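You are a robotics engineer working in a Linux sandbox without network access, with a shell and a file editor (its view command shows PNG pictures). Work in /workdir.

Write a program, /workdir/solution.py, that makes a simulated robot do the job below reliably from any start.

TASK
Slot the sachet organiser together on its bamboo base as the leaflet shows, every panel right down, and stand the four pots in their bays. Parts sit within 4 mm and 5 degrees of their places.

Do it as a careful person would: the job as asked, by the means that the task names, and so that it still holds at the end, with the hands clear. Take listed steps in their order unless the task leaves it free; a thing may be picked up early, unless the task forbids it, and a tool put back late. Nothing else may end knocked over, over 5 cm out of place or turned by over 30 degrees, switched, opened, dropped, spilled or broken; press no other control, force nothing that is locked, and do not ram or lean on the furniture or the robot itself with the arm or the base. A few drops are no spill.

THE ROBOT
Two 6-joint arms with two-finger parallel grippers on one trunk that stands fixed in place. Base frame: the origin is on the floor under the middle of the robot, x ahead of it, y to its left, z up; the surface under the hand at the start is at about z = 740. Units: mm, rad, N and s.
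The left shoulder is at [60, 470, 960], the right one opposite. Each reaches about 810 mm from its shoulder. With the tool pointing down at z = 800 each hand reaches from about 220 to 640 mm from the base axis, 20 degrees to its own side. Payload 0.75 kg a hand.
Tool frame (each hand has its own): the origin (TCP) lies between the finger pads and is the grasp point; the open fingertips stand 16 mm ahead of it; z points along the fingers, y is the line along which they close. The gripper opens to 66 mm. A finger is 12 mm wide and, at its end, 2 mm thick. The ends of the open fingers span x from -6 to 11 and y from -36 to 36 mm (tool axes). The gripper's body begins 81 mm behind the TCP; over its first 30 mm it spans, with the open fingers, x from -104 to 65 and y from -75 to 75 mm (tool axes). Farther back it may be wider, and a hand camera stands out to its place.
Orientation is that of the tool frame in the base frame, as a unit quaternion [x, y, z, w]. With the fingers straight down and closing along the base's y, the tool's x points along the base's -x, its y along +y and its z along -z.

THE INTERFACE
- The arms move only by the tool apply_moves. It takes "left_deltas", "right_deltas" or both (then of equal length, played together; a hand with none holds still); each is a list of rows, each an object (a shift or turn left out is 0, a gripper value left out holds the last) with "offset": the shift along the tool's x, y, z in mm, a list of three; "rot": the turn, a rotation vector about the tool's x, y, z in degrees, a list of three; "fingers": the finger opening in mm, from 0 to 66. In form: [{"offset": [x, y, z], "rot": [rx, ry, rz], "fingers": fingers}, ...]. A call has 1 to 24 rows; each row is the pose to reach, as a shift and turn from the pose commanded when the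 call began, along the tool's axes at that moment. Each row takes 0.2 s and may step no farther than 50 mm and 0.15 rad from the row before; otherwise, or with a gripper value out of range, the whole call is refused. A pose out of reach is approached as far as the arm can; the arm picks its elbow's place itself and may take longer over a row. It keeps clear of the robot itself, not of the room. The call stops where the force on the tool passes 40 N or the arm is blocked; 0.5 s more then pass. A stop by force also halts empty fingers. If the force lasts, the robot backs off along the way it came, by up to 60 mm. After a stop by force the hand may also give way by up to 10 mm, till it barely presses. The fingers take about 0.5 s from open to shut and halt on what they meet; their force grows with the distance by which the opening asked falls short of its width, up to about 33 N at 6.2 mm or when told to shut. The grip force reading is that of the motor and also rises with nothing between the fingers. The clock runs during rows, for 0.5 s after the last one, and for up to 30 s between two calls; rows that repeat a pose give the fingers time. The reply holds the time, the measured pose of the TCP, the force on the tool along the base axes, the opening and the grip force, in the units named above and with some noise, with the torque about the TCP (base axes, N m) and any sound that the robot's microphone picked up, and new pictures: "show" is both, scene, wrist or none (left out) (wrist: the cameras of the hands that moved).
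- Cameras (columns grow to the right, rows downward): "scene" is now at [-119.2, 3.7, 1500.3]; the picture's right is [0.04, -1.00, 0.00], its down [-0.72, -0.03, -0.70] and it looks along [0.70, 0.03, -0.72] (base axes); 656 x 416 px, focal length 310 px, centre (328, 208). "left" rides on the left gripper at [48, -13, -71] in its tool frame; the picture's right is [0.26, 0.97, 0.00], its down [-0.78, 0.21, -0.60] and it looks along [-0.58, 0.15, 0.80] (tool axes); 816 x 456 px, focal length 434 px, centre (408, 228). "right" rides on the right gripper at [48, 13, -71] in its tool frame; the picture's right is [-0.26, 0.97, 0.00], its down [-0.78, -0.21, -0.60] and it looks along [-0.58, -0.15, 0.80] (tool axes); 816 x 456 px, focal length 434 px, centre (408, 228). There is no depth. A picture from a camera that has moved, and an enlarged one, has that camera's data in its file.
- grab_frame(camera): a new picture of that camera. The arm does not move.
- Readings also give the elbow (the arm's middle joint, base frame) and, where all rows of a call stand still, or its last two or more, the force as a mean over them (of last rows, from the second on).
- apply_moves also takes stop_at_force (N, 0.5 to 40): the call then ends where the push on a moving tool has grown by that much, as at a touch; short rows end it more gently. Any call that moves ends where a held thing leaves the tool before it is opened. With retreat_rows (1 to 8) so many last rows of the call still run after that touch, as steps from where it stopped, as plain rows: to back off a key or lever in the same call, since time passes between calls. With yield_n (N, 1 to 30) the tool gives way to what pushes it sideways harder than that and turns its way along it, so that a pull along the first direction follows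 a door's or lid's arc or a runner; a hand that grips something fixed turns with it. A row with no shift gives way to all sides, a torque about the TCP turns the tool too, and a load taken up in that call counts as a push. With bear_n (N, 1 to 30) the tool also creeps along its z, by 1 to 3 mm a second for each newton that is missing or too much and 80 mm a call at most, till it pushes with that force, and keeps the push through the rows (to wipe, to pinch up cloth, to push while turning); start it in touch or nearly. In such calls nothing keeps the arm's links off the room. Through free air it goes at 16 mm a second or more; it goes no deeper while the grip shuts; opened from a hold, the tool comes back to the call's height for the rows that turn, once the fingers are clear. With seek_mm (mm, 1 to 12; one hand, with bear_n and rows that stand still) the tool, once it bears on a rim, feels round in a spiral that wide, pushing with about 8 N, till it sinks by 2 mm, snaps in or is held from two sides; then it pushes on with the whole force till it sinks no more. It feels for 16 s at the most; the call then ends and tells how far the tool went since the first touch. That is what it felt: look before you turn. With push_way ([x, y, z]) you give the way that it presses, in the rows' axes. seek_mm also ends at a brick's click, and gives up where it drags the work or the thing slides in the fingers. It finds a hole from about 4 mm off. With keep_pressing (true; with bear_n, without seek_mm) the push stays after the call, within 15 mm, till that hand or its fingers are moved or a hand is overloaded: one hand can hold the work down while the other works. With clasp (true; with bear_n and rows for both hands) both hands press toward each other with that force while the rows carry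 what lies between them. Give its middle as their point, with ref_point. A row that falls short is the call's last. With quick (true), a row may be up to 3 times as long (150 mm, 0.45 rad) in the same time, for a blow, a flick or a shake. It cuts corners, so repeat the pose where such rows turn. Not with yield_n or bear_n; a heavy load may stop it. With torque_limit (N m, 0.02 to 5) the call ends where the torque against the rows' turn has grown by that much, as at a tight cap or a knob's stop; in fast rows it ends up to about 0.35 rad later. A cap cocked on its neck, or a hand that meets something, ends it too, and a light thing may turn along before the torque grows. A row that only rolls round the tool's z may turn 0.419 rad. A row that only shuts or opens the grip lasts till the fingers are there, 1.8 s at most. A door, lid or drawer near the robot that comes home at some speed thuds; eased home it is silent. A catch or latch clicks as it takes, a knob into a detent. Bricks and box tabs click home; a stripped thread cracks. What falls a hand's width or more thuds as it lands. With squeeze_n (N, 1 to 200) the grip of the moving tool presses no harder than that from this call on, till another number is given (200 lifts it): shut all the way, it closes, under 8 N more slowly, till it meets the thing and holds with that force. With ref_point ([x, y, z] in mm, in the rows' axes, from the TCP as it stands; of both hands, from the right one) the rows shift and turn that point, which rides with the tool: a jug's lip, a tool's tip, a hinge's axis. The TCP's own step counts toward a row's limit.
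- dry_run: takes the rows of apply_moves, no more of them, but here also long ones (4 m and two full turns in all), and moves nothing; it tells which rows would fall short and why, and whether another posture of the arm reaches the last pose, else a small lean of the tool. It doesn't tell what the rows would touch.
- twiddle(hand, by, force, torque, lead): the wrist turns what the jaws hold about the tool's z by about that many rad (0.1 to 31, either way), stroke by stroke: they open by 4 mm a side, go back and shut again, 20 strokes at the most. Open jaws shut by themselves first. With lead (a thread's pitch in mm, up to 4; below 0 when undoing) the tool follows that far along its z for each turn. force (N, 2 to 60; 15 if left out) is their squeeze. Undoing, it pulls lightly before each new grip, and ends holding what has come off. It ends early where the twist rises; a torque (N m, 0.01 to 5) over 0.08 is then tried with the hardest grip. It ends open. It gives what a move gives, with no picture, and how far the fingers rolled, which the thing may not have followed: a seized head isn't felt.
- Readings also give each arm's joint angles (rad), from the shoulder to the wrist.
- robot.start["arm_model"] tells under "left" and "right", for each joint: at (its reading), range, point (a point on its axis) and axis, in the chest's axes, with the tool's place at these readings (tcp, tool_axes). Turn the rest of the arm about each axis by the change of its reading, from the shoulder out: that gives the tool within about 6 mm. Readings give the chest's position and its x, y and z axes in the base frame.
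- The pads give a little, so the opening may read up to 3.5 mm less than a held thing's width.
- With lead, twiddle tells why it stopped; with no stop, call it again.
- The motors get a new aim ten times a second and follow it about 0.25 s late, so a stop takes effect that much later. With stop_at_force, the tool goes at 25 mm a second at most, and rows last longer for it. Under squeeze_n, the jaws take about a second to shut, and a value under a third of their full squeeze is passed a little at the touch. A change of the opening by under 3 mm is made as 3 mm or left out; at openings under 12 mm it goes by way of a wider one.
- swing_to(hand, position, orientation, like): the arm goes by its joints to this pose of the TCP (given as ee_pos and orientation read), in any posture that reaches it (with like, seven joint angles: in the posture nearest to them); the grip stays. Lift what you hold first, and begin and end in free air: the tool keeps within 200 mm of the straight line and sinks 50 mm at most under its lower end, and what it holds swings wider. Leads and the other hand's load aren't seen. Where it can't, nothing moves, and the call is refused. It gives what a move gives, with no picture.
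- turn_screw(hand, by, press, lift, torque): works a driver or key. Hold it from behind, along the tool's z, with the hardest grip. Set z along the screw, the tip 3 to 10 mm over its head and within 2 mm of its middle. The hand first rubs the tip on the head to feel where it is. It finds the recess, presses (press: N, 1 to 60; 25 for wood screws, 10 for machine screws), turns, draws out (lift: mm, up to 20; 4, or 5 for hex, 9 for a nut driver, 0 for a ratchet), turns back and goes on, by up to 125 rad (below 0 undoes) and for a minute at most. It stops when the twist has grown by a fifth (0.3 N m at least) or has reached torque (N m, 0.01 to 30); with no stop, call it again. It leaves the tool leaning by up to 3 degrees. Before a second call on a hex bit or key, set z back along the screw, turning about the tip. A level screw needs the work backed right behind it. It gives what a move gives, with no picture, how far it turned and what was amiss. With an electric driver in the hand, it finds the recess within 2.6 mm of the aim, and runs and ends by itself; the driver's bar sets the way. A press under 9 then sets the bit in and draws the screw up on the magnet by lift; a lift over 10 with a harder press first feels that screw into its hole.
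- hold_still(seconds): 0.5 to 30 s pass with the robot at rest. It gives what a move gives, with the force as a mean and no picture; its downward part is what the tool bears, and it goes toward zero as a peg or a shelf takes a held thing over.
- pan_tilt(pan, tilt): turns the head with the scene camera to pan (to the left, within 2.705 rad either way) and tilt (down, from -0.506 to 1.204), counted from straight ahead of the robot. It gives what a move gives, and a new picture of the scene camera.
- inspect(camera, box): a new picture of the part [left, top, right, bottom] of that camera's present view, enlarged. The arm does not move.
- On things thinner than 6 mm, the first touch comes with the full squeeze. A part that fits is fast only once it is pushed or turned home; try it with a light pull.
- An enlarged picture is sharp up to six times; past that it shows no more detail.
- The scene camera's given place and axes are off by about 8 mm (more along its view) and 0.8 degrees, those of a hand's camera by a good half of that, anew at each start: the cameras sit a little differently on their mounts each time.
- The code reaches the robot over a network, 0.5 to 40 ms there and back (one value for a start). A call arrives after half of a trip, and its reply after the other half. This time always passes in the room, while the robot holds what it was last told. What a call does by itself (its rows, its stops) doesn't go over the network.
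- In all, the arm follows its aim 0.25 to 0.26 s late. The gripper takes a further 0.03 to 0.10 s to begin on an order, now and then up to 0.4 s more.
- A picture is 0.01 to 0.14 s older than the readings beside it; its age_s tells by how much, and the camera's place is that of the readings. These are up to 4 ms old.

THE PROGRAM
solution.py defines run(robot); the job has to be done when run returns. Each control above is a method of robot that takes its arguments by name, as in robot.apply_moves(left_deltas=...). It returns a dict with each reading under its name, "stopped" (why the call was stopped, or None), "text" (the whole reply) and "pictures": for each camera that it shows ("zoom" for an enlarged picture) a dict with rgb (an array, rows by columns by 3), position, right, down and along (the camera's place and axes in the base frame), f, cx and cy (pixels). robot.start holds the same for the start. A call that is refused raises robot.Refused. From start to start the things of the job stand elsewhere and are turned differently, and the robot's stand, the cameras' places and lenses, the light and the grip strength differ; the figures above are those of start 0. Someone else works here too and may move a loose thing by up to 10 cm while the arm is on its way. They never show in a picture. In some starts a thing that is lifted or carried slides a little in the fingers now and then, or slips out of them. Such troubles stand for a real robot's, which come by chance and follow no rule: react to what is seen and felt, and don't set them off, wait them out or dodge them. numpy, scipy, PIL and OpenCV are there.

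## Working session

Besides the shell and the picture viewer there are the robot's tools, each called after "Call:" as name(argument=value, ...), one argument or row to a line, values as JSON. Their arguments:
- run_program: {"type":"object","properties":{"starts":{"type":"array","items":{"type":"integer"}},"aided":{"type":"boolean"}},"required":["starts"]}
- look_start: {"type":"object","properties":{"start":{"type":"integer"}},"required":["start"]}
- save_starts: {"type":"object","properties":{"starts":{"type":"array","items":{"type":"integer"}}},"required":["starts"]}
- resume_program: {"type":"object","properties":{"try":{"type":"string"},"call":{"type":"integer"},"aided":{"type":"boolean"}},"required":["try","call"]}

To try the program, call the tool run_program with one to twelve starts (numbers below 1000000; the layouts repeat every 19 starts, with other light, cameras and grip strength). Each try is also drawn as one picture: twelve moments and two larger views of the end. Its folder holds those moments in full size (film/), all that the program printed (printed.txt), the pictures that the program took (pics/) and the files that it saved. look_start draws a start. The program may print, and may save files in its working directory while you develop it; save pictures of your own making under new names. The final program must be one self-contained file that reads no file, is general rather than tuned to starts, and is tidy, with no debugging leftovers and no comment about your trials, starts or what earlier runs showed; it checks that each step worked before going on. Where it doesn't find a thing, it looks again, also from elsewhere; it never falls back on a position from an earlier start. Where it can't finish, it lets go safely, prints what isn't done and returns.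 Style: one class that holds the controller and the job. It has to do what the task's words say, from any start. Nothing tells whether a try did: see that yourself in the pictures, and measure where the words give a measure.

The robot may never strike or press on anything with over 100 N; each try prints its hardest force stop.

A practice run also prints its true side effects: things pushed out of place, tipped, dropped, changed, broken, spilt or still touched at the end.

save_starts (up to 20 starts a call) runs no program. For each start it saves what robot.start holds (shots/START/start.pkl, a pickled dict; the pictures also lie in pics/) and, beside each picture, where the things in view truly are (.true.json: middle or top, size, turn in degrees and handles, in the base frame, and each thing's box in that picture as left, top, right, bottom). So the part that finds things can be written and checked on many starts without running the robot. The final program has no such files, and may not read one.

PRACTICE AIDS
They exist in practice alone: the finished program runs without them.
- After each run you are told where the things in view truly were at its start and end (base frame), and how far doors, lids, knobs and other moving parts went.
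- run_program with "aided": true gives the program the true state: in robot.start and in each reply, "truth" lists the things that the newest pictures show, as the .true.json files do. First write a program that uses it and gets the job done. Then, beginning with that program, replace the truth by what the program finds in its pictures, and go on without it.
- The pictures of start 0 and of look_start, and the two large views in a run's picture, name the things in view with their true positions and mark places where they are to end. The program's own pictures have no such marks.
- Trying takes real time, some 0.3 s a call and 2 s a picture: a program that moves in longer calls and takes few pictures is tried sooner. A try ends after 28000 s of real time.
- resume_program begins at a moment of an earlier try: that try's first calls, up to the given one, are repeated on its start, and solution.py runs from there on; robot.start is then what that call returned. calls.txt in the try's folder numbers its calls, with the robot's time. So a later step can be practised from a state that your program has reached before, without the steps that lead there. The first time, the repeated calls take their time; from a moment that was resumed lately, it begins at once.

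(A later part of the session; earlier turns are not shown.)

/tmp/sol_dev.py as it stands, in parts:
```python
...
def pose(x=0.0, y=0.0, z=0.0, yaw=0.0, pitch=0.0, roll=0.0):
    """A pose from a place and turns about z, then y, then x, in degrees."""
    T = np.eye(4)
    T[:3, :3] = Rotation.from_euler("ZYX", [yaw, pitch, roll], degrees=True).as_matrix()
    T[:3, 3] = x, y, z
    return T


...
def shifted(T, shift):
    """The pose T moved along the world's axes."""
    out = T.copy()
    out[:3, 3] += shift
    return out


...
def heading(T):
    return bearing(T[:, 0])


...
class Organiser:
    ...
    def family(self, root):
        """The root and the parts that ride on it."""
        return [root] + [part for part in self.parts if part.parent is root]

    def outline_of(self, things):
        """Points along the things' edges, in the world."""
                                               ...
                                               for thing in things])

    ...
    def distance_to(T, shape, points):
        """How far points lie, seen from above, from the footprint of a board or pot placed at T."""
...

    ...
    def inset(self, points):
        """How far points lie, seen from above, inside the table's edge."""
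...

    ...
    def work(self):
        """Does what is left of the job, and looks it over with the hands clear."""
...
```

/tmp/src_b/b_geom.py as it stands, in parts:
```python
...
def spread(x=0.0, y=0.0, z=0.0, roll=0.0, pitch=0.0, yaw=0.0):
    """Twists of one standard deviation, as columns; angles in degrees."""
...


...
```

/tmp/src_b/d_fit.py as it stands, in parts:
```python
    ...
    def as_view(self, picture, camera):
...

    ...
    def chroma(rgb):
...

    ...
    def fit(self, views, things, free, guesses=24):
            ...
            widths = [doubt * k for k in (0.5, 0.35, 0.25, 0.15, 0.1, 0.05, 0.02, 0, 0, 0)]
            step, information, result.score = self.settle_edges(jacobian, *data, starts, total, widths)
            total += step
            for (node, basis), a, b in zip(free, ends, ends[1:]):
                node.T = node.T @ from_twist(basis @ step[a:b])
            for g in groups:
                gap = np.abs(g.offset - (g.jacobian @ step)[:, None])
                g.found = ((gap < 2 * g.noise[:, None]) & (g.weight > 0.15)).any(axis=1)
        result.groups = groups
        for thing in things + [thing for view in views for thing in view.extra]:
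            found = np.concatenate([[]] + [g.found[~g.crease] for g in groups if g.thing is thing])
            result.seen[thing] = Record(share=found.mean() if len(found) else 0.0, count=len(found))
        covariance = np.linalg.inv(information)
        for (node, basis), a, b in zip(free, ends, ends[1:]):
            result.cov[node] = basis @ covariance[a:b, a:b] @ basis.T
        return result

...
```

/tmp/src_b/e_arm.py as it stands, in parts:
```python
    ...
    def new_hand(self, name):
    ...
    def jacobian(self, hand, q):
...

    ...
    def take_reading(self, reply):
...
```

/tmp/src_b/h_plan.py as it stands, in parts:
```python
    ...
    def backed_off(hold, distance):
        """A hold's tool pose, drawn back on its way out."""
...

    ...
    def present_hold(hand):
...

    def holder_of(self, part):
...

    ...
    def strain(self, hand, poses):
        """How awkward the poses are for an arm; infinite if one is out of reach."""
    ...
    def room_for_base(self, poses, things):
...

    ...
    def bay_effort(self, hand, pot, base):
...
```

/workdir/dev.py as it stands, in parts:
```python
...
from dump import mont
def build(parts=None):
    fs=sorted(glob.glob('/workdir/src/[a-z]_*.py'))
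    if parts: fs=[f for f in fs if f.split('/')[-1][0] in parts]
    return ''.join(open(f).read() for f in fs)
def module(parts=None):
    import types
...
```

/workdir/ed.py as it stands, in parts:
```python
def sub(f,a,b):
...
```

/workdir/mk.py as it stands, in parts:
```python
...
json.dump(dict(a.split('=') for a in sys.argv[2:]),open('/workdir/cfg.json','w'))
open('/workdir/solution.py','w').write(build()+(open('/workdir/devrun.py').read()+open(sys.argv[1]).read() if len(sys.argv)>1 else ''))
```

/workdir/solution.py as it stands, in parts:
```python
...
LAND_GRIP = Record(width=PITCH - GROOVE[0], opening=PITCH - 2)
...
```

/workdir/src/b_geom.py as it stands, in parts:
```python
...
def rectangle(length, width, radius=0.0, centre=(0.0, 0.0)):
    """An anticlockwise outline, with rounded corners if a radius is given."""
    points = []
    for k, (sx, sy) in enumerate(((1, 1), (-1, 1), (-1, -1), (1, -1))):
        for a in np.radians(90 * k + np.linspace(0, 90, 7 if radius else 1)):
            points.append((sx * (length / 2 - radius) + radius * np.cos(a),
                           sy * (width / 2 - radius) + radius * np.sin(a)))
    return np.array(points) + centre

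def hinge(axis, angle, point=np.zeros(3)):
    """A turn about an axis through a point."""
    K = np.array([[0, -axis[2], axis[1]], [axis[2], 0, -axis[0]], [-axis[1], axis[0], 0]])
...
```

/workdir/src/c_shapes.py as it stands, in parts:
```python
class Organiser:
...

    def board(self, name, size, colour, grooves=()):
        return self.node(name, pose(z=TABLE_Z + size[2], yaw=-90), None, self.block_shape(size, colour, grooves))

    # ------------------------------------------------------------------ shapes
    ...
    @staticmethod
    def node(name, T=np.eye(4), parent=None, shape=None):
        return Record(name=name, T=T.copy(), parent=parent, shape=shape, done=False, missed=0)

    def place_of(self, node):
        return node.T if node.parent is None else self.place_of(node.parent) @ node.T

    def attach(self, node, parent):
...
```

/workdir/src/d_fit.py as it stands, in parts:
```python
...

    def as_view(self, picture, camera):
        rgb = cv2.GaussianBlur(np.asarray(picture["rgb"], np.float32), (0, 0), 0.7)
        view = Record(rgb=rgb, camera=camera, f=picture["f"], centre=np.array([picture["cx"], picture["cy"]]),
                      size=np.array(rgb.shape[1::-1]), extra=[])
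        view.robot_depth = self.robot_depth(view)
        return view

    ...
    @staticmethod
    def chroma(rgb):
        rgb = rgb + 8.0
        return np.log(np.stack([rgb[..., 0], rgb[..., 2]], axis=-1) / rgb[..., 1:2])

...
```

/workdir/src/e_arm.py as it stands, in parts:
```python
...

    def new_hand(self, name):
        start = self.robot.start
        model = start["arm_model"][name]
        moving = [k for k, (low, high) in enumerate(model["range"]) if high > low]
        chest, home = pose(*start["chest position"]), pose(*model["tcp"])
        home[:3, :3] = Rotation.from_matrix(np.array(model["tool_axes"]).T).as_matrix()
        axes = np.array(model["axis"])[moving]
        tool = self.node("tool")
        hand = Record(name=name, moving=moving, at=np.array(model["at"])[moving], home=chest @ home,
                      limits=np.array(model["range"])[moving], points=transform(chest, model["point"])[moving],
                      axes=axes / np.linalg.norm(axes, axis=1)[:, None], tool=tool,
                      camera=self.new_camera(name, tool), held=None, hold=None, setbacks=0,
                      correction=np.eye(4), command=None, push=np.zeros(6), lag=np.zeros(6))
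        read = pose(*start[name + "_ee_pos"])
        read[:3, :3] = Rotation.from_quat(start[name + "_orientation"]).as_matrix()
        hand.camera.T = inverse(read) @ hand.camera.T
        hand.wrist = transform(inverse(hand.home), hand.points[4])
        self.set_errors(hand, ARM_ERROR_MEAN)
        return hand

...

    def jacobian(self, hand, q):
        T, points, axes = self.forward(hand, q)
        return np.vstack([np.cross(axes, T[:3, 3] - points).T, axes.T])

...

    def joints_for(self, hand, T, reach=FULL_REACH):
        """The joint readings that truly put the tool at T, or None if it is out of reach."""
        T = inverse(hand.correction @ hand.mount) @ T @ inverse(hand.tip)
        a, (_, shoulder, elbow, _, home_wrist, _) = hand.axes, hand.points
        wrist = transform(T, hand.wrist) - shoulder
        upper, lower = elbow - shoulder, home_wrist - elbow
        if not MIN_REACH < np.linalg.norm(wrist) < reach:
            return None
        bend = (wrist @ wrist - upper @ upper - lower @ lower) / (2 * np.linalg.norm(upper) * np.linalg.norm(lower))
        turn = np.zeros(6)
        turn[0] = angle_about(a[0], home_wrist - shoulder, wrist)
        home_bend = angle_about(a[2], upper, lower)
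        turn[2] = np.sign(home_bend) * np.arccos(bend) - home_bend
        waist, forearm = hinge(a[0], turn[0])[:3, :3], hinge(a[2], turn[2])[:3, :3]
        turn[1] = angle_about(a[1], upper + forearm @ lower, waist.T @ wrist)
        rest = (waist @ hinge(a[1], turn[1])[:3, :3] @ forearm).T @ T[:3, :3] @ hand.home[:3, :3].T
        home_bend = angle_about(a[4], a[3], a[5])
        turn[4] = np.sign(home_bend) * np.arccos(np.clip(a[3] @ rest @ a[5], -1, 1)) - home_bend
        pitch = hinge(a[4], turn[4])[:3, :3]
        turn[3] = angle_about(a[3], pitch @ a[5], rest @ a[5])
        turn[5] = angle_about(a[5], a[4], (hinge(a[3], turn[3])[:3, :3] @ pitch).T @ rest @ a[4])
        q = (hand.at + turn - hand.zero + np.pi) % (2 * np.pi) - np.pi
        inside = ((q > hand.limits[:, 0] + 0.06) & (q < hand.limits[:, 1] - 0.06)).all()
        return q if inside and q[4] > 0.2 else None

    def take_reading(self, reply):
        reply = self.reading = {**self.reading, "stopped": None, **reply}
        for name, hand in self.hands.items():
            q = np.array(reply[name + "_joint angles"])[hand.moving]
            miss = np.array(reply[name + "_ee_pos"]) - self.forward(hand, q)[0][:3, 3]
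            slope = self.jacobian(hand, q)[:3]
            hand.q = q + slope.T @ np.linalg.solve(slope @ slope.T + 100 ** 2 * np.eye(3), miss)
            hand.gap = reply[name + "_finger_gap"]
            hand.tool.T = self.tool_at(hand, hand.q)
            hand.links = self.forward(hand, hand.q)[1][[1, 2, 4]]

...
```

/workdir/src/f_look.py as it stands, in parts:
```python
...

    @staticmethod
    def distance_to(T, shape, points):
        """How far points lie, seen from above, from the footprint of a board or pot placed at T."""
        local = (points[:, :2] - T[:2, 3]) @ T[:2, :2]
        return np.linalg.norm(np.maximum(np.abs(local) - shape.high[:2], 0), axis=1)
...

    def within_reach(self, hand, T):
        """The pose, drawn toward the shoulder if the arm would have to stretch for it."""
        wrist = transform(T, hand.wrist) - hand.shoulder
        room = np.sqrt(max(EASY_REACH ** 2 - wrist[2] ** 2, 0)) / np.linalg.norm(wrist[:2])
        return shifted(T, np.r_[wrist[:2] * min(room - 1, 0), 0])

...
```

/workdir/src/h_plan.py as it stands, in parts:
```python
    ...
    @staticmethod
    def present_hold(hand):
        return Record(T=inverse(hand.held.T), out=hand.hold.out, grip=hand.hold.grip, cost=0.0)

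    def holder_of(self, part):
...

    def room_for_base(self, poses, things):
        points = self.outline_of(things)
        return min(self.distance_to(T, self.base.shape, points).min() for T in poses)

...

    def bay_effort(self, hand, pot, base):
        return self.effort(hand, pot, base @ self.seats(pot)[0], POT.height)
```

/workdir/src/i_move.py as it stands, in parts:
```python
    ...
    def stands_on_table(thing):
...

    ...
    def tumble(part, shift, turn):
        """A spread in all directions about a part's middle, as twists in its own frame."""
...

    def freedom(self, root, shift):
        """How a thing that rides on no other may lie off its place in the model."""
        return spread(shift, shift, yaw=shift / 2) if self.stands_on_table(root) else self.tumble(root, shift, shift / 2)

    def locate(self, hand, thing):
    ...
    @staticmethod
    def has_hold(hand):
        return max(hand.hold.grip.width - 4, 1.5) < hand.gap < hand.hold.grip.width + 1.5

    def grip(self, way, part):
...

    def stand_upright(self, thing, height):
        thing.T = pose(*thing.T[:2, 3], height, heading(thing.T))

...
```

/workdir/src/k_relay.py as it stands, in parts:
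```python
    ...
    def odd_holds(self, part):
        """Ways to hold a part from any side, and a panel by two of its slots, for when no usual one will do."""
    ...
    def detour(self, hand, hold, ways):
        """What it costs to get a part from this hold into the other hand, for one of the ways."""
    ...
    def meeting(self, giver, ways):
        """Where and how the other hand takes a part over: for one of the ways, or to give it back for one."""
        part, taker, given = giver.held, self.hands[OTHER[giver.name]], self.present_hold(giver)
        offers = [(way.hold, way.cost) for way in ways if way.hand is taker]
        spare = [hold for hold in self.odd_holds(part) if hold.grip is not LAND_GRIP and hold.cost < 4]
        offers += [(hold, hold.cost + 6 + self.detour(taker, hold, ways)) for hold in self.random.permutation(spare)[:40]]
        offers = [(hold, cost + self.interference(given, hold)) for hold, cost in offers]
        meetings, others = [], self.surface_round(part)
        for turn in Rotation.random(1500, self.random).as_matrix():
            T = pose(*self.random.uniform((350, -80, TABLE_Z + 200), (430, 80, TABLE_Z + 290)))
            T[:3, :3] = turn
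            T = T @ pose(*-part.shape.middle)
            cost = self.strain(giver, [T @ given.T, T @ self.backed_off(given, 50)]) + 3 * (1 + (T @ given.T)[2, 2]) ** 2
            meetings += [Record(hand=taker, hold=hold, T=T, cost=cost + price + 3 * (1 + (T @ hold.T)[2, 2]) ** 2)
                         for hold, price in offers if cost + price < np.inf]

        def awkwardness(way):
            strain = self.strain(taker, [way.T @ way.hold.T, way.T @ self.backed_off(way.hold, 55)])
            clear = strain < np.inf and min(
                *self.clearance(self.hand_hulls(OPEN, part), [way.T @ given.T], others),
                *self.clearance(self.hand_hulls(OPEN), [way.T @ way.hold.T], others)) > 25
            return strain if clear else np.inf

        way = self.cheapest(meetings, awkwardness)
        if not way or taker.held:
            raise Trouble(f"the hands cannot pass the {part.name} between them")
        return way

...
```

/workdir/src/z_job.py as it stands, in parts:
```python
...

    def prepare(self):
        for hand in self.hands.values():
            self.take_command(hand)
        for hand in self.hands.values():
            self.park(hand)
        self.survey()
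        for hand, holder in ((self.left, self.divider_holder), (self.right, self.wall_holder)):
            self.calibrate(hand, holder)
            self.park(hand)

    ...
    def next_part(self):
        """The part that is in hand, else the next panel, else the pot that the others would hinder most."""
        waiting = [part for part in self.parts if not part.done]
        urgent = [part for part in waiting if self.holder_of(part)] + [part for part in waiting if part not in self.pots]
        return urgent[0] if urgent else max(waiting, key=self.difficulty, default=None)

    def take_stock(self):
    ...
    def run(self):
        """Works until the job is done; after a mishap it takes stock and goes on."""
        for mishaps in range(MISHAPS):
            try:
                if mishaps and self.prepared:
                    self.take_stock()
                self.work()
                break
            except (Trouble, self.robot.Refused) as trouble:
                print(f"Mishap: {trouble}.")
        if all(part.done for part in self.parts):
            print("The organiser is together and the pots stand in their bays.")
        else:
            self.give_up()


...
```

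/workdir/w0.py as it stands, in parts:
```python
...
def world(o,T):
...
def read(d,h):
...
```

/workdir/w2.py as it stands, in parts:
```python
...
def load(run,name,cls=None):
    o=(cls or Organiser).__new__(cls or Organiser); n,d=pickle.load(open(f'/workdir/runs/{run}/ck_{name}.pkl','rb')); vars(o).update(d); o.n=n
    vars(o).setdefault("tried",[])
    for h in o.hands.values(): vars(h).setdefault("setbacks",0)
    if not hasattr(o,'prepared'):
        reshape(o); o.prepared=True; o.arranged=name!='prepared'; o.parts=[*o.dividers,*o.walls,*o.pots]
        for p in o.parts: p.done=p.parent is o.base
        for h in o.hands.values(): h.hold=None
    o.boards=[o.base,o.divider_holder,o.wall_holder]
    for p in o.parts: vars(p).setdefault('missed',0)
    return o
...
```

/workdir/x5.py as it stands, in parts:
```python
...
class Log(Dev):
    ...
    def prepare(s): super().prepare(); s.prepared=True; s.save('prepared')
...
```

```bash
cd /workdir && cat > /tmp/e7.py <<'E'
import sys; sys.path.insert(0,'/workdir')
from ed import sub
sub('d_fit.py','        result.groups = groups\n','')
sub('/workdir/dev.py',"    return ''.join(open(f).read() for f in fs)\n","    s=''.join(open(f).read() for f in fs)\n    return s if plain else s.replace('        covariance = np.linalg.inv(information)\\n','        result.groups = groups\\n        covariance = np.linalg.inv(information)\\n')\n")
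sub('/workdir/dev.py',"def build(parts=None):","def build(parts=None,plain=False):")
sub('/workdir/mk.py',"write(build()+","write(build(plain=len(sys.argv)==1)+")
E
python3 /tmp/e7.py; cat > t42.py <<'E'
from w2 import *
import glob,traceback,copy
# whole job, dry, on made-up layouts mixed from the real ones
fs={}
for f in sorted(glob.glob('runs/0*/ck_prepared.pkl')):
    if int(f[5:8])>=21 or int(f.split('start')[1].split('/')[0])%19 not in fs: fs[int(f.split('start')[1].split('/')[0])%19]=f
L=[load(f.split('/')[1],'prepared') for k,f in sorted(fs.items())]
def roots(o): return o.boards+o.pots
def gaps(o):
    R=roots(o); G=np.full((7,7),999.)
    for i,a in enumerate(R):
        for j,b in enumerate(R):
            if i!=j: G[i,j]=o.distance_to(a.T,a.shape,o.outline_of(o.family(b))).min()
    return np.minimum(G,G.T),np.array([o.inset(o.outline_of(o.family(a))).min() for a in R])
GG=[gaps(o) for o in L]; G0=np.min([g[0] for g in GG],0); I0=np.min([g[1] for g in GG],0)
def make(seed,cls=Dry):
    g=np.random.default_rng(seed); k=g.integers(19); o=load(fs[k].split('/')[1],'prepared',cls)
    for n in range(100000):
        for i,t in enumerate(roots(o)):
            s=L[g.integers(19)]; T=roots(s)[i].T
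            t.T=shifted(T@pose(yaw=g.normal(0,4) if i<3 else g.uniform(-45,45)),np.r_[((o.table.T-s.table.T)[:2,3])+g.normal(0,8,2),0])
        P=np.array([t.T[:2,3] for t in roots(o)]); D=np.linalg.norm(P[:,None]-P,axis=2)+999*np.eye(7)
        if D.min()<85 or np.linalg.norm(P[3]-[60,-470])>660: continue
        G,I=gaps(o)
        if (G>np.minimum(G0,60)-3).all() and (I>np.minimum(I0,40)-2).all(): return o
if __name__=='__main__':
  if len(sys.argv)<2: print(G0.round(),I0.round())
  for seed in range(*map(int,sys.argv[1:3])) if sys.argv[1:] else ():
    o=make(seed); t=time.time(); o.take_stock=lambda:None; o.arranged=False; err=''; b=o.base.T
    try: o.work()
    except Exception as e: err='TROUBLE '+(traceback.format_exc()[-300:] if not isinstance(e,Trouble) else str(e))+' after '+str(sum(p.done for p in o.parts))
    c=[float(x.split(' c')[-1]) for x in o.out or [] if x.startswith('grip')]
    print(seed,'%.0fs'%(time.time()-t),'tab %.0f'%(o.table.T[0,3]-350),b[:2,3].round(),'>',o.base.T[:2,3].round(),round(heading(o.base.T)),'grips',len(c),'max c%.1f'%max(c+[0]),err,flush=True)
E
python3 t42.py; (OMP_NUM_THREADS=1 nohup python3 t42.py 0 50 > /tmp/syn_a.txt 2>&1 &) ; (OMP_NUM_THREADS=1 nohup python3 t42.py 50 100 > /tmp/syn_b.txt 2>&1 &); sleep 200; cat /tmp/syn_?.txt
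```

```text
[[999.  22.  17. 171.  16. 204.  17.]
 [ 22. 999. 349. 509.  49. 546. 180.]
 [ 17. 349. 999.  25. 170.  25.  16.]
 [171. 509.  25. 999. 421.  38. 286.]
 [ 16.  49. 170. 421. 999. 399.  23.]
 [204. 546.  25.  38. 399. 999. 184.]
 [ 17. 180.  16. 286.  23. 184. 999.]] [110.  56.  30.  84.  12.  42.   8.]
0 47s tab 234 [488.  85.] > [328.  85.] -89 grips 17 max c6.3 
1 48s tab 317 [573. 118.] > [413.  88.] -92 grips 17 max c9.3 
2 49s tab 335 [617.  50.] > [457.  50.] -100 grips 17 max c9.7 
3 52s tab 335 [556.  42.] > [446.  62.] -96 grips 17 max c8.1 
50 48s tab 237 [468. 138.] > [338. 108.] -92 grips 17 max c6.9 
51 53s tab 280 [531. 171.] > [381. 131.] -90 grips 17 max c8.0 
52 46s tab 231 [501. 101.] > [331.  91.] -90 grips 17 max c6.7 
53 48s tab 237 [503. 169.] > [333. 119.] -88 grips 17 max c7.4 
```

```bash
cd /workdir && cat > /tmp/e8.py <<'E'
import sys,re,glob; sys.path.insert(0,'/workdir')
from ed import sub
sub('b_geom.py','''    return np.array(points) + centre

def hinge''','''    return np.array(points) + centre


def hinge''')
sub('i_move.py','''        return spread(shift, shift, yaw=shift / 2) if self.stands_on_table(root) else self.tumble(root, shift, shift / 2)
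''','''        if self.stands_on_table(root):
            return spread(shift, shift, yaw=shift / 2)
        return self.tumble(root, shift, shift / 2)
''')
sub('k_relay.py','''        spare = [hold for hold in self.odd_holds(part) if hold.grip is not LAND_GRIP and hold.cost < 4]
        offers += [(hold, hold.cost + 6 + self.detour(taker, hold, ways)) for hold in self.random.permutation(spare)[:40]]
''','''        spare = [hold for hold in self.odd_holds(part) if hold.grip is not LAND_GRIP and hold.cost < 4]
        self.random.shuffle(spare)
        offers += [(hold, hold.cost + 6 + self.detour(taker, hold, ways)) for hold in spare[:40]]
''')
sub('k_relay.py','''            cost = self.strain(giver, [T @ given.T, T @ self.backed_off(given, 50)]) + 3 * (1 + (T @ given.T)[2, 2]) ** 2
''','''            cost = self.strain(giver, [T @ given.T, T @ self.backed_off(given, 50)])
            cost += 3 * (1 + (T @ given.T)[2, 2]) ** 2
''')
sub('z_job.py','''        urgent = [part for part in waiting if self.holder_of(part)] + [part for part in waiting if part not in self.pots]
''','''        urgent = [part for part in waiting if self.holder_of(part)]
        urgent += [part for part in waiting if part not in self.pots]
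''')
sub('z_job.py','''    def prepare(self):
''','''    def prepare(self):
        """Finds the things and calibrates the cameras and the arms."""
''')
sub('z_job.py','''(Trouble, self.robot.Refused) as trouble''','''(Trouble, ValueError, self.robot.Refused) as trouble''')
sub('e_arm.py','''    def joints_for(self, hand, T, reach''','''    @staticmethod
    def joints_for(hand, T, reach''')
sub('f_look.py','''    def within_reach(self, hand, T):''','''    @staticmethod
    def within_reach(hand, T):''')
sub('i_move.py','''    def stand_upright(self, thing, height):
''','''    @staticmethod
    def stand_upright(thing, height):
        """Makes a thing stand level in the model, with its origin at this height."""
''')
sub('i_move.py','''    def has_hold(hand):
''','''    def has_hold(hand):
        """Whether the fingers are as far apart as the thing that they should hold is wide."""
''')
sub('e_arm.py','''    def new_hand(self, name):
''','''    def new_hand(self, name):
        """The model and the state of one arm with its hand and camera."""
''')
sub('e_arm.py','''    def jacobian(self, hand, q):
''','''    def jacobian(self, hand, q):
        """The tool's twist for a turn of each joint, as columns."""
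''')
sub('e_arm.py','''    def take_reading(self, reply):
''','''    def take_reading(self, reply):
        """Updates the arms from a reply; the tool's place, which is read more finely, refines the joint angles."""
''')
sub('d_fit.py','''    def as_view(self, picture, camera):
''','''    def as_view(self, picture, camera):
        """A picture made ready for fitting, with the camera node that it was taken from."""
''')
sub('d_fit.py','''    def chroma(rgb):
''','''    def chroma(rgb):
        """Colours as (log R/G, log B/G)."""
''')
sub('h_plan.py','''    def present_hold(hand):
''','''    def present_hold(hand):
        """The hold that a hand has, as the part now lies in its fingers."""
''')
sub('h_plan.py','''    def room_for_base(self, poses, things):
''','''    def room_for_base(self, poses, things):
        """The least distance between the things and the base at any of these poses."""
''')
sub('h_plan.py','''    def bay_effort(self, hand, pot, base):
''','''    def bay_effort(self, hand, pot, base):
        """What it costs a hand to lower a pot into its bay when the base has this pose."""
''')
sub('c_shapes.py','''    def node(name, T=np.eye(4), parent=None, shape=None):
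''','''    def node(name, T=np.eye(4), parent=None, shape=None):
        """A frame at the pose T on its parent; a part also notes whether it is in place, and failed searches."""
''')
sub('c_shapes.py','''    def place_of(self, node):
''','''    def place_of(self, node):
        """A node's pose in the world."""
''')
sub('c_shapes.py','''    def board(self, name, size, colour, grooves=()):
''','''    def board(self, name, size, colour, grooves=()):
        """The base or a holder, lying on the table."""
''')
# one blank line at each seam inside the class, two outside
fs=sorted(glob.glob('/workdir/src/[a-z]_*.py'))
for f in fs:
    s=open(f).read().strip('\n')+'\n'; k=f.split('/')[-1][0]
    open(f,'w').write({'a':'','b':'\n\n','c':'\n\n'}.get(k,'\n')+s)
E
python3 /tmp/e8.py && python3 mk.py && python3 - <<'E'
import re
s=open('/workdir/solution.py').read(); compile(s,'s','exec')
print([ (s[:m.start()].count('\n')+1) for m in re.finditer(r'\n\n\n\n|\n\n\n    |[^\n]\n    def |[^\n]\n\ndef |[ \t]+\n',s) if '@staticmethod' not in s[m.start()-14:m.end()]], max(map(len,s.split('\n'))), s.count('\n'))
E
cat /tmp/syn_?.txt | grep -c . ; grep TROUBLE /tmp/syn_?.txt; python3 mk.py x5.py
```

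```text
[] 119 1899
8
```

```bash
cd /workdir; ps aux | grep t42 | head; cat /tmp/syn_?.txt | wc -l
```

```text
agent     8747  0.0  0.0   4320  2640 ?        S    04:08   0:00 grep t42
8
```

Call:
run_program(
  starts=[82,83,84,85,86,87,88,89,90,91],
  aided=true,
)

```text
start 82: the program ran to its end; ended at 812 s after 539 calls; force stops 0; side effects: none; picture: runs/026_start82/film.png
truly, at the start (base frame, mm): organiser base middle [540.0, 119.0, 749.0], turned -76.0 degrees; organiser divider middle [483.0, 489.0, 800.0], turned -93.0 degrees; organiser divider middle [481.0, 451.0, 800.0], turned -93.0 degrees; organiser divider middle [479.0, 413.0, 800.0], turned -93.0 degrees; organiser divider middle [476.0, 375.0, 800.0], turned -93.0 degrees; organiser divider middle [474.0, 337.0, 800.0], turned -93.0 degrees; notched organiser wall middle [530.0, -104.0, 767.0], turned 3.0 degrees; low organiser wall middle [534.0, -184.0, 778.0], turned 3.0 degrees; tall organiser wall middle [532.0, -144.0, 790.0], turned 3.0 degrees; yellow sugar pot middle [678.0, -287.0, 799.0], turned -157.0 degrees; green tea pot middle [341.0, 199.0, 799.0], turned -31.0 degrees; blue coffee pot middle [374.0, -352.0, 799.0], turned 113.0 degrees; red straw pot middle [365.0, 4.0, 799.0], turned 166.0 degrees; divider holder middle [479.0, 413.0, 749.0], turned -93.0 degrees; wall holder middle [532.0, -144.0, 748.0], turned -87.0 degrees
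truly, at the end (base frame, mm): organiser base middle [379.0, 91.0, 749.0], turned -91.0 degrees; organiser divider middle [376.0, -33.0, 800.0], turned -91.0 degrees; organiser divider middle [377.0, 29.0, 800.0], turned -91.0 degrees; organiser divider middle [378.0, 91.0, 800.0], turned -91.0 degrees; organiser divider middle [379.0, 153.0, 800.0], turned -91.0 degrees; organiser divider middle [381.0, 215.0, 800.0], turned -91.0 degrees; notched organiser wall middle [316.0, 93.0, 781.0], turned 89.0 degrees; low organiser wall middle [378.0, 91.0, 792.0], turned 89.0 degrees; tall organiser wall middle [440.0, 90.0, 804.0], turned 89.0 degrees; yellow sugar pot middle [412.0, 183.0, 817.0], turned 179.0 degrees; green tea pot middle [411.0, 121.0, 817.0], turned -91.0 degrees; blue coffee pot middle [409.0, 61.0, 817.0], turned -91.0 degrees; red straw pot middle [407.0, -2.0, 817.0], turned 179.0 degrees; divider holder middle [479.0, 413.0, 749.0], turned -93.0 degrees
The organiser is together and the pots stand in their bays.

start 83: the program ran to its end; ended at 798 s after 541 calls; force stops 0; side effects: none; picture: runs/026_start83/film.png
truly, at the start (base frame, mm): organiser base middle [534.0, 176.0, 749.0], turned -84.0 degrees; organiser divider middle [515.0, 539.0, 800.0], turned -94.0 degrees; organiser divider middle [512.0, 501.0, 800.0], turned -94.0 degrees; organiser divider middle [510.0, 463.0, 800.0], turned -94.0 degrees; organiser divider middle [507.0, 425.0, 800.0], turned -94.0 degrees; organiser divider middle [505.0, 388.0, 800.0], turned -94.0 degrees; notched organiser wall middle [552.0, -37.0, 767.0], turned 0.0 degrees; low organiser wall middle [553.0, -117.0, 778.0], turned 0.0 degrees; tall organiser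 wall middle [552.0, -77.0, 790.0], turned 0.0 degrees; yellow sugar pot middle [640.0, -234.0, 799.0], turned -156.0 degrees; green tea pot middle [363.0, 265.0, 799.0], turned -63.0 degrees; blue coffee pot middle [464.0, -226.0, 799.0], turned -90.0 degrees; red straw pot middle [366.0, 170.0, 799.0], turned -42.0 degrees; divider holder middle [510.0, 463.0, 749.0], turned -94.0 degrees; wall holder middle [552.0, -77.0, 748.0], turned -90.0 degrees
truly, at the end (base frame, mm): organiser base middle [384.0, 157.0, 749.0], turned -92.0 degrees; organiser divider middle [380.0, 33.0, 800.0], turned -92.0 degrees; organiser divider middle [382.0, 95.0, 800.0], turned -92.0 degrees; organiser divider middle [384.0, 157.0, 800.0], turned -92.0 degrees; organiser divider middle [386.0, 219.0, 800.0], turned -92.0 degrees; organiser divider middle [388.0, 281.0, 800.0], turned -92.0 degrees; notched organiser wall middle [322.0, 159.0, 781.0], turned 88.0 degrees; low organiser wall middle [384.0, 157.0, 792.0], turned 88.0 degrees; tall organiser wall middle [446.0, 155.0, 804.0], turned 88.0 degrees; yellow sugar pot middle [419.0, 249.0, 817.0], turned -92.0 degrees; green tea pot middle [417.0, 186.0, 817.0], turned -92.0 degrees; blue coffee pot middle [414.0, 126.0, 817.0], turned -91.0 degrees; red straw pot middle [414.0, 63.0, 817.0], turned -92.0 degrees; divider holder middle [510.0, 463.0, 749.0], turned -94.0 degrees
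The organiser is together and the pots stand in their bays.

start 84: the program ran to its end; ended at 948 s after 647 calls; force stops 0; side effects: none; picture: runs/026_start84/film.png
truly, at the start (base frame, mm): organiser base middle [535.0, 119.0, 749.0], turned -85.0 degrees; organiser divider middle [587.0, 480.0, 800.0], turned -77.0 degrees; organiser divider middle [596.0, 443.0, 800.0], turned -77.0 degrees; organiser divider middle [604.0, 406.0, 800.0], turned -77.0 degrees; organiser divider middle [613.0, 369.0, 800.0], turned -77.0 degrees; organiser divider middle [622.0, 332.0, 800.0], turned -77.0 degrees; notched organiser wall middle [567.0, -106.0, 767.0], turned 7.0 degrees; low organiser wall middle [576.0, -186.0, 778.0], turned 7.0 degrees; tall organiser wall middle [571.0, -146.0, 790.0], turned 7.0 degrees; yellow sugar pot middle [653.0, -319.0, 799.0], turned -26.0 degrees; green tea pot middle [378.0, 150.0, 799.0], turned -50.0 degrees; blue coffee pot middle [410.0, -320.0, 799.0], turned -51.0 degrees; red straw pot middle [370.0, -9.0, 799.0], turned -19.0 degrees; wall holder middle [571.0, -146.0, 748.0], turned -83.0 degrees
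truly, at the end (base frame, mm): organiser base middle [416.0, 82.0, 749.0], turned -89.0 degrees; organiser divider middle [419.0, -42.0, 800.0], turned -89.0 degrees; organiser divider middle [418.0, 20.0, 800.0], turned -89.0 degrees; organiser divider middle [417.0, 82.0, 800.0], turned -89.0 degrees; organiser divider middle [416.0, 144.0, 800.0], turned -89.0 degrees; organiser divider middle [415.0, 206.0, 800.0], turned -89.0 degrees; notched organiser wall middle [354.0, 81.0, 781.0], turned 91.0 degrees; low organiser wall middle [416.0, 82.0, 793.0], turned 91.0 degrees; tall organiser wall middle [479.0, 83.0, 804.0], turned 91.0 degrees; yellow sugar pot middle [447.0, 174.0, 817.0], turned -89.0 degrees; green tea pot middle [449.0, 112.0, 817.0], turned -89.0 degrees; blue coffee pot middle [449.0, 53.0, 817.0], turned 1.0 degrees; red straw pot middle [450.0, -10.0, 817.0], turned 90.0 degrees
Mishap: the right arm was stopped: stopped in row 9 (right hand): the held thing left the tool; the commanded pose is now the measured one.
Mishap: the divider does not go down.
The organiser is together and the pots stand in their bays.

start 85: the program ran to its end; ended at 800 s after 536 calls; force stops 0; side effects: none; picture: runs/026_start85/film.png
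truly, at the start (base frame, mm): organiser base middle [551.0, 105.0, 749.0], turned -86.0 degrees; organiser divider middle [632.0, 475.0, 800.0], turned -109.0 degrees; organiser divider middle [619.0, 439.0, 800.0], turned -109.0 degrees; organiser divider middle [607.0, 403.0, 800.0], turned -109.0 degrees; organiser divider middle [595.0, 367.0, 800.0], turned -109.0 degrees; organiser divider middle [583.0, 331.0, 800.0], turned -109.0 degrees; notched organiser wall middle [491.0, -116.0, 767.0], turned 11.0 degrees; low organiser wall middle [506.0, -194.0, 778.0], turned 11.0 degrees; tall organiser wall middle [498.0, -155.0, 790.0], turned 11.0 degrees; yellow sugar pot middle [589.0, -305.0, 799.0], turned 105.0 degrees; green tea pot middle [358.0, 148.0, 799.0], turned 42.0 degrees; blue coffee pot middle [447.0, -334.0, 799.0], turned -25.0 degrees; red straw pot middle [394.0, -7.0, 799.0], turned -108.0 degrees; wall holder middle [498.0, -155.0, 748.0], turned -79.0 degrees
truly, at the end (base frame, mm): organiser base middle [377.0, 84.0, 749.0], turned -94.0 degrees; organiser divider middle [369.0, -39.0, 800.0], turned -93.0 degrees; organiser divider middle [373.0, 22.0, 800.0], turned -93.0 degrees; organiser divider middle [377.0, 84.0, 800.0], turned -94.0 degrees; organiser divider middle [381.0, 146.0, 800.0], turned -93.0 degrees; organiser divider middle [385.0, 208.0, 800.0], turned -93.0 degrees; notched organiser wall middle [315.0, 88.0, 781.0], turned 87.0 degrees; low organiser wall middle [376.0, 84.0, 792.0], turned 86.0 degrees; tall organiser wall middle [438.0, 81.0, 804.0], turned 86.0 degrees; yellow sugar pot middle [414.0, 174.0, 817.0], turned 86.0 degrees; green tea pot middle [410.0, 112.0, 817.0], turned -4.0 degrees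; blue coffee pot middle [406.0, 53.0, 817.0], turned 87.0 degrees; red straw pot middle [402.0, -11.0, 817.0], turned -93.0 degrees
The organiser is together and the pots stand in their bays.

start 86: the program ran to its end; ended at 924 s after 614 calls; force stops 1, the hardest at 40 N; side effects: none; picture: runs/026_start86/film.png
truly, at the start (base frame, mm): organiser base middle [476.0, 49.0, 749.0], turned -91.0 degrees; organiser divider middle [553.0, 448.0, 800.0], turned -98.0 degrees; organiser divider middle [548.0, 410.0, 800.0], turned -98.0 degrees; organiser divider middle [543.0, 372.0, 800.0], turned -98.0 degrees; organiser divider middle [537.0, 335.0, 800.0], turned -98.0 degrees; organiser divider middle [532.0, 297.0, 800.0], turned -98.0 degrees; notched organiser wall middle [420.0, -173.0, 767.0], turned -7.0 degrees; low organiser wall middle [411.0, -252.0, 778.0], turned -7.0 degrees; tall organiser wall middle [415.0, -213.0, 790.0], turned -7.0 degrees; yellow sugar pot middle [523.0, -392.0, 799.0], turned 94.0 degrees; green tea pot middle [332.0, 156.0, 799.0], turned 102.0 degrees; blue coffee pot middle [371.0, -411.0, 799.0], turned 129.0 degrees; red straw pot middle [326.0, -59.0, 799.0], turned -35.0 degrees; wall holder middle [415.0, -213.0, 748.0], turned -97.0 degrees; divider holder middle [543.0, 372.0, 749.0], turned -98.0 degrees; leaflet middle [727.0, 14.0, 873.0], turned -102.0 degrees
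truly, at the end (base frame, mm): organiser base middle [351.0, 67.0, 749.0], turned -103.0 degrees; organiser divider middle [323.0, -54.0, 800.0], turned -103.0 degrees; organiser divider middle [337.0, 6.0, 800.0], turned -103.0 degrees; organiser divider middle [350.0, 67.0, 800.0], turned -103.0 degrees; organiser divider middle [364.0, 127.0, 800.0], turned -103.0 degrees; organiser divider middle [378.0, 188.0, 800.0], turned -103.0 degrees; notched organiser wall middle [289.0, 80.0, 781.0], turned 77.0 degrees; low organiser wall middle [350.0, 67.0, 792.0], turned 77.0 degrees; tall organiser wall middle [411.0, 53.0, 804.0], turned 77.0 degrees; yellow sugar pot middle [400.0, 151.0, 817.0], turned 77.0 degrees; green tea pot middle [389.0, 91.0, 817.0], turned 78.0 degrees; blue coffee pot middle [375.0, 29.0, 817.0], turned 167.0 degrees; red straw pot middle [360.0, -31.0, 817.0], turned -103.0 degrees
Mishap: the right arm was stopped: stopped in row 11 (right hand): the force on the tool passed its limit at 40 N (the readings are from after the stop); the commanded pose is now the measured one.
Mishap: the left arm was stopped: stopped in row 7 (left hand): the held thing left the tool; the commanded pose is now the measured one.
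Mishap: the right arm was stopped: stopped in row 7 (right hand): the held thing left the tool; the commanded pose is now the measured one.
The organiser is together and the pots stand in their bays.

start 87: the program ran to its end; ended at 787 s after 528 calls; force stops 0; side effects: none; picture: runs/026_start87/film.png
truly, at the start (base frame, mm): organiser base middle [489.0, 7.0, 749.0], turned -83.0 degrees; organiser divider middle [373.0, 364.0, 800.0], turned -88.0 degrees; organiser divider middle [375.0, 326.0, 800.0], turned -88.0 degrees; organiser divider middle [376.0, 288.0, 800.0], turned -88.0 degrees; organiser divider middle [377.0, 250.0, 800.0], turned -88.0 degrees; organiser divider middle [379.0, 212.0, 800.0], turned -88.0 degrees; notched organiser wall middle [411.0, -196.0, 767.0], turned -2.0 degrees; low organiser wall middle [409.0, -275.0, 778.0], turned -2.0 degrees; tall organiser wall middle [410.0, -235.0, 790.0], turned -2.0 degrees; yellow sugar pot middle [629.0, -401.0, 799.0], turned -81.0 degrees; green tea pot middle [320.0, 69.0, 799.0], turned 175.0 degrees; blue coffee pot middle [514.0, -430.0, 799.0], turned -171.0 degrees; red straw pot middle [303.0, -117.0, 799.0], turned 157.0 degrees; wall holder middle [410.0, -235.0, 748.0], turned -92.0 degrees; divider holder middle [376.0, 288.0, 749.0], turned -88.0 degrees; leaflet middle [750.0, 68.0, 873.0], turned -103.0 degrees
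truly, at the end (base frame, mm): organiser base middle [341.0, 18.0, 749.0], turned -94.0 degrees; organiser divider middle [332.0, -106.0, 800.0], turned -94.0 degrees; organiser divider middle [337.0, -44.0, 800.0], turned -94.0 degrees; organiser divider middle [341.0, 18.0, 800.0], turned -94.0 degrees; organiser divider middle [345.0, 79.0, 800.0], turned -94.0 degrees; organiser divider middle [350.0, 141.0, 800.0], turned -94.0 degrees; notched organiser wall middle [279.0, 22.0, 781.0], turned 86.0 degrees; low organiser wall middle [341.0, 18.0, 792.0], turned 86.0 degrees; tall organiser wall middle [403.0, 13.0, 804.0], turned 86.0 degrees; yellow sugar pot middle [379.0, 110.0, 817.0], turned 86.0 degrees; green tea pot middle [373.0, 45.0, 817.0], turned 176.0 degrees; blue coffee pot middle [371.0, -16.0, 817.0], turned -94.0 degrees; red straw pot middle [365.0, -78.0, 817.0], turned 176.0 degrees
Mishap: the right hand cannot reach [ 614. -410.  851.].
The organiser is together and the pots stand in their bays.

start 88: the program ran to its end; ended at 896 s after 611 calls; force stops 0; side effects: none; picture: runs/026_start88/film.png
truly, at the start (base frame, mm): organiser base middle [528.0, 46.0, 749.0], turned -78.0 degrees; organiser divider middle [541.0, 407.0, 800.0], turned -108.0 degrees; organiser divider middle [529.0, 371.0, 800.0], turned -108.0 degrees; organiser divider middle [517.0, 335.0, 800.0], turned -108.0 degrees; organiser divider middle [505.0, 299.0, 800.0], turned -108.0 degrees; organiser divider middle [493.0, 263.0, 800.0], turned -108.0 degrees; notched organiser wall middle [485.0, -155.0, 767.0], turned 0.0 degrees; low organiser wall middle [485.0, -235.0, 778.0], turned 0.0 degrees; tall organiser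 wall middle [485.0, -195.0, 790.0], turned 0.0 degrees; yellow sugar pot middle [498.0, -317.0, 799.0], turned 19.0 degrees; green tea pot middle [349.0, 191.0, 799.0], turned -43.0 degrees; blue coffee pot middle [360.0, -318.0, 799.0], turned 158.0 degrees; red straw pot middle [341.0, -1.0, 799.0], turned -110.0 degrees; wall holder middle [485.0, -195.0, 748.0], turned -90.0 degrees; divider holder middle [517.0, 335.0, 749.0], turned -108.0 degrees
truly, at the end (base frame, mm): organiser base middle [405.0, 64.0, 749.0], turned -105.0 degrees; organiser divider middle [372.0, -56.0, 800.0], turned -105.0 degrees; organiser divider middle [388.0, 4.0, 800.0], turned -105.0 degrees; organiser divider middle [404.0, 64.0, 800.0], turned -105.0 degrees; organiser divider middle [420.0, 123.0, 800.0], turned -105.0 degrees; organiser divider middle [436.0, 183.0, 800.0], turned -105.0 degrees; notched organiser wall middle [344.0, 79.0, 781.0], turned 75.0 degrees; low organiser wall middle [404.0, 63.0, 793.0], turned 75.0 degrees; tall organiser wall middle [464.0, 47.0, 804.0], turned 75.0 degrees; yellow sugar pot middle [458.0, 146.0, 817.0], turned -15.0 degrees; green tea pot middle [441.0, 86.0, 817.0], turned -104.0 degrees; blue coffee pot middle [427.0, 25.0, 817.0], turned -105.0 degrees; red straw pot middle [411.0, -35.0, 817.0], turned -105.0 degrees
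Mishap: the left arm was stopped: stopped in row 1 (left hand): the held thing left the tool; the commanded pose is now the measured one.
The organiser is together and the pots stand in their bays.

start 89: the program ran to its end; ended at 807 s after 541 calls; force stops 0; side effects: none; picture: runs/026_start89/film.png
truly, at the start (base frame, mm): organiser base middle [550.0, 170.0, 749.0], turned -84.0 degrees; organiser divider middle [548.0, 523.0, 800.0], turned -84.0 degrees; organiser divider middle [552.0, 485.0, 800.0], turned -84.0 degrees; organiser divider middle [556.0, 447.0, 800.0], turned -84.0 degrees; organiser divider middle [559.0, 409.0, 800.0], turned -84.0 degrees; organiser divider middle [563.0, 371.0, 800.0], turned -84.0 degrees; notched organiser wall middle [503.0, -78.0, 767.0], turned -6.0 degrees; low organiser wall middle [495.0, -158.0, 778.0], turned -6.0 degrees; tall organiser wall middle [499.0, -118.0, 790.0], turned -6.0 degrees; yellow sugar pot middle [615.0, -284.0, 799.0], turned -27.0 degrees; green tea pot middle [360.0, 293.0, 799.0], turned 16.0 degrees; blue coffee pot middle [425.0, -260.0, 799.0], turned 121.0 degrees; red straw pot middle [397.0, 125.0, 799.0], turned -123.0 degrees; wall holder middle [499.0, -118.0, 748.0], turned -96.0 degrees; divider holder middle [556.0, 447.0, 749.0], turned -84.0 degrees
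truly, at the end (base frame, mm): organiser base middle [380.0, 127.0, 749.0], turned -91.0 degrees; organiser divider middle [377.0, 3.0, 800.0], turned -91.0 degrees; organiser divider middle [378.0, 65.0, 800.0], turned -91.0 degrees; organiser divider middle [379.0, 127.0, 800.0], turned -91.0 degrees; organiser divider middle [380.0, 189.0, 800.0], turned -91.0 degrees; organiser divider middle [382.0, 251.0, 800.0], turned -91.0 degrees; notched organiser wall middle [317.0, 129.0, 781.0], turned 89.0 degrees; low organiser wall middle [379.0, 127.0, 792.0], turned 89.0 degrees; tall organiser wall middle [441.0, 126.0, 804.0], turned 89.0 degrees; yellow sugar pot middle [413.0, 219.0, 817.0], turned -1.0 degrees; green tea pot middle [411.0, 157.0, 817.0], turned -91.0 degrees; blue coffee pot middle [410.0, 97.0, 817.0], turned -91.0 degrees; red straw pot middle [409.0, 34.0, 817.0], turned 180.0 degrees
The organiser is together and the pots stand in their bays.

start 90: the program ran to its end; ended at 1021 s after 700 calls; force stops 0; side effects: none; picture: runs/026_start90/film.png
truly, at the start (base frame, mm): organiser base middle [455.0, 150.0, 749.0], turned -90.0 degrees; organiser divider middle [440.0, 539.0, 800.0], turned -106.0 degrees; organiser divider middle [429.0, 503.0, 800.0], turned -106.0 degrees; organiser divider middle [418.0, 466.0, 800.0], turned -106.0 degrees; organiser divider middle [407.0, 430.0, 800.0], turned -106.0 degrees; organiser divider middle [397.0, 393.0, 800.0], turned -106.0 degrees; notched organiser wall middle [434.0, -70.0, 767.0], turned 3.0 degrees; low organiser wall middle [439.0, -150.0, 778.0], turned 3.0 degrees; tall organiser wall middle [436.0, -110.0, 790.0], turned 3.0 degrees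; yellow sugar pot middle [560.0, -227.0, 799.0], turned 7.0 degrees; green tea pot middle [321.0, 205.0, 799.0], turned -165.0 degrees; blue coffee pot middle [463.0, -267.0, 799.0], turned -179.0 degrees; red straw pot middle [299.0, 60.0, 799.0], turned 52.0 degrees; divider holder middle [418.0, 466.0, 749.0], turned -106.0 degrees; wall holder middle [436.0, -110.0, 748.0], turned -87.0 degrees; leaflet middle [767.0, 173.0, 873.0], turned -97.0 degrees
truly, at the end (base frame, mm): organiser base middle [321.0, 119.0, 749.0], turned -90.0 degrees; organiser divider middle [321.0, -5.0, 800.0], turned -90.0 degrees; organiser divider middle [321.0, 57.0, 800.0], turned -90.0 degrees; organiser divider middle [321.0, 119.0, 800.0], turned -90.0 degrees; organiser divider middle [322.0, 181.0, 800.0], turned -90.0 degrees; organiser divider middle [322.0, 243.0, 800.0], turned -90.0 degrees; notched organiser wall middle [260.0, 120.0, 781.0], turned 90.0 degrees; low organiser wall middle [322.0, 119.0, 792.0], turned 90.0 degrees; tall organiser wall middle [383.0, 119.0, 804.0], turned 90.0 degrees; yellow sugar pot middle [354.0, 211.0, 817.0], turned 90.0 degrees; green tea pot middle [353.0, 150.0, 817.0], turned 179.0 degrees; blue coffee pot middle [353.0, 89.0, 817.0], turned -180.0 degrees; red straw pot middle [351.0, 24.0, 817.0], turned 0.0 degrees; divider holder middle [418.0, 466.0, 749.0], turned -106.0 degrees
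Mishap: the left arm was stopped: stopped in row 9 (left hand): the held thing left the tool; the commanded pose is now the measured one.
Mishap: the low wall does not go down.
The organiser is together and the pots stand in their bays.

start 91: the program ran to its end; ended at 797 s after 543 calls; force stops 0; side effects: none; picture: runs/026_start91/film.png
truly, at the start (base frame, mm): organiser base middle [555.0, 50.0, 749.0], turned -90.0 degrees; organiser divider middle [612.0, 404.0, 800.0], turned -107.0 degrees; organiser divider middle [601.0, 367.0, 800.0], turned -107.0 degrees; organiser divider middle [590.0, 331.0, 800.0], turned -107.0 degrees; organiser divider middle [579.0, 295.0, 800.0], turned -107.0 degrees; organiser divider middle [567.0, 258.0, 800.0], turned -107.0 degrees; notched organiser wall middle [521.0, -157.0, 767.0], turned 3.0 degrees; low organiser wall middle [526.0, -236.0, 778.0], turned 3.0 degrees; tall organiser wall middle [524.0, -196.0, 790.0], turned 3.0 degrees; yellow sugar pot middle [642.0, -400.0, 799.0], turned 104.0 degrees; green tea pot middle [409.0, 136.0, 799.0], turned -88.0 degrees; blue coffee pot middle [497.0, -405.0, 799.0], turned 169.0 degrees; red straw pot middle [416.0, 45.0, 799.0], turned 121.0 degrees; wall holder middle [524.0, -196.0, 748.0], turned -87.0 degrees
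truly, at the end (base frame, mm): organiser base middle [431.0, 56.0, 749.0], turned -93.0 degrees; organiser divider middle [423.0, -68.0, 800.0], turned -93.0 degrees; organiser divider middle [427.0, -6.0, 800.0], turned -93.0 degrees; organiser divider middle [431.0, 56.0, 800.0], turned -93.0 degrees; organiser divider middle [435.0, 118.0, 800.0], turned -93.0 degrees; organiser divider middle [439.0, 179.0, 800.0], turned -93.0 degrees; notched organiser wall middle [369.0, 59.0, 781.0], turned 87.0 degrees; low organiser wall middle [431.0, 56.0, 792.0], turned 86.0 degrees; tall organiser wall middle [493.0, 52.0, 804.0], turned 87.0 degrees; yellow sugar pot middle [467.0, 147.0, 817.0], turned 87.0 degrees; green tea pot middle [464.0, 84.0, 817.0], turned -93.0 degrees; blue coffee pot middle [460.0, 25.0, 817.0], turned -93.0 degrees; red straw pot middle [457.0, -38.0, 817.0], turned 177.0 degrees
The organiser is together and the pots stand in their bays.
```

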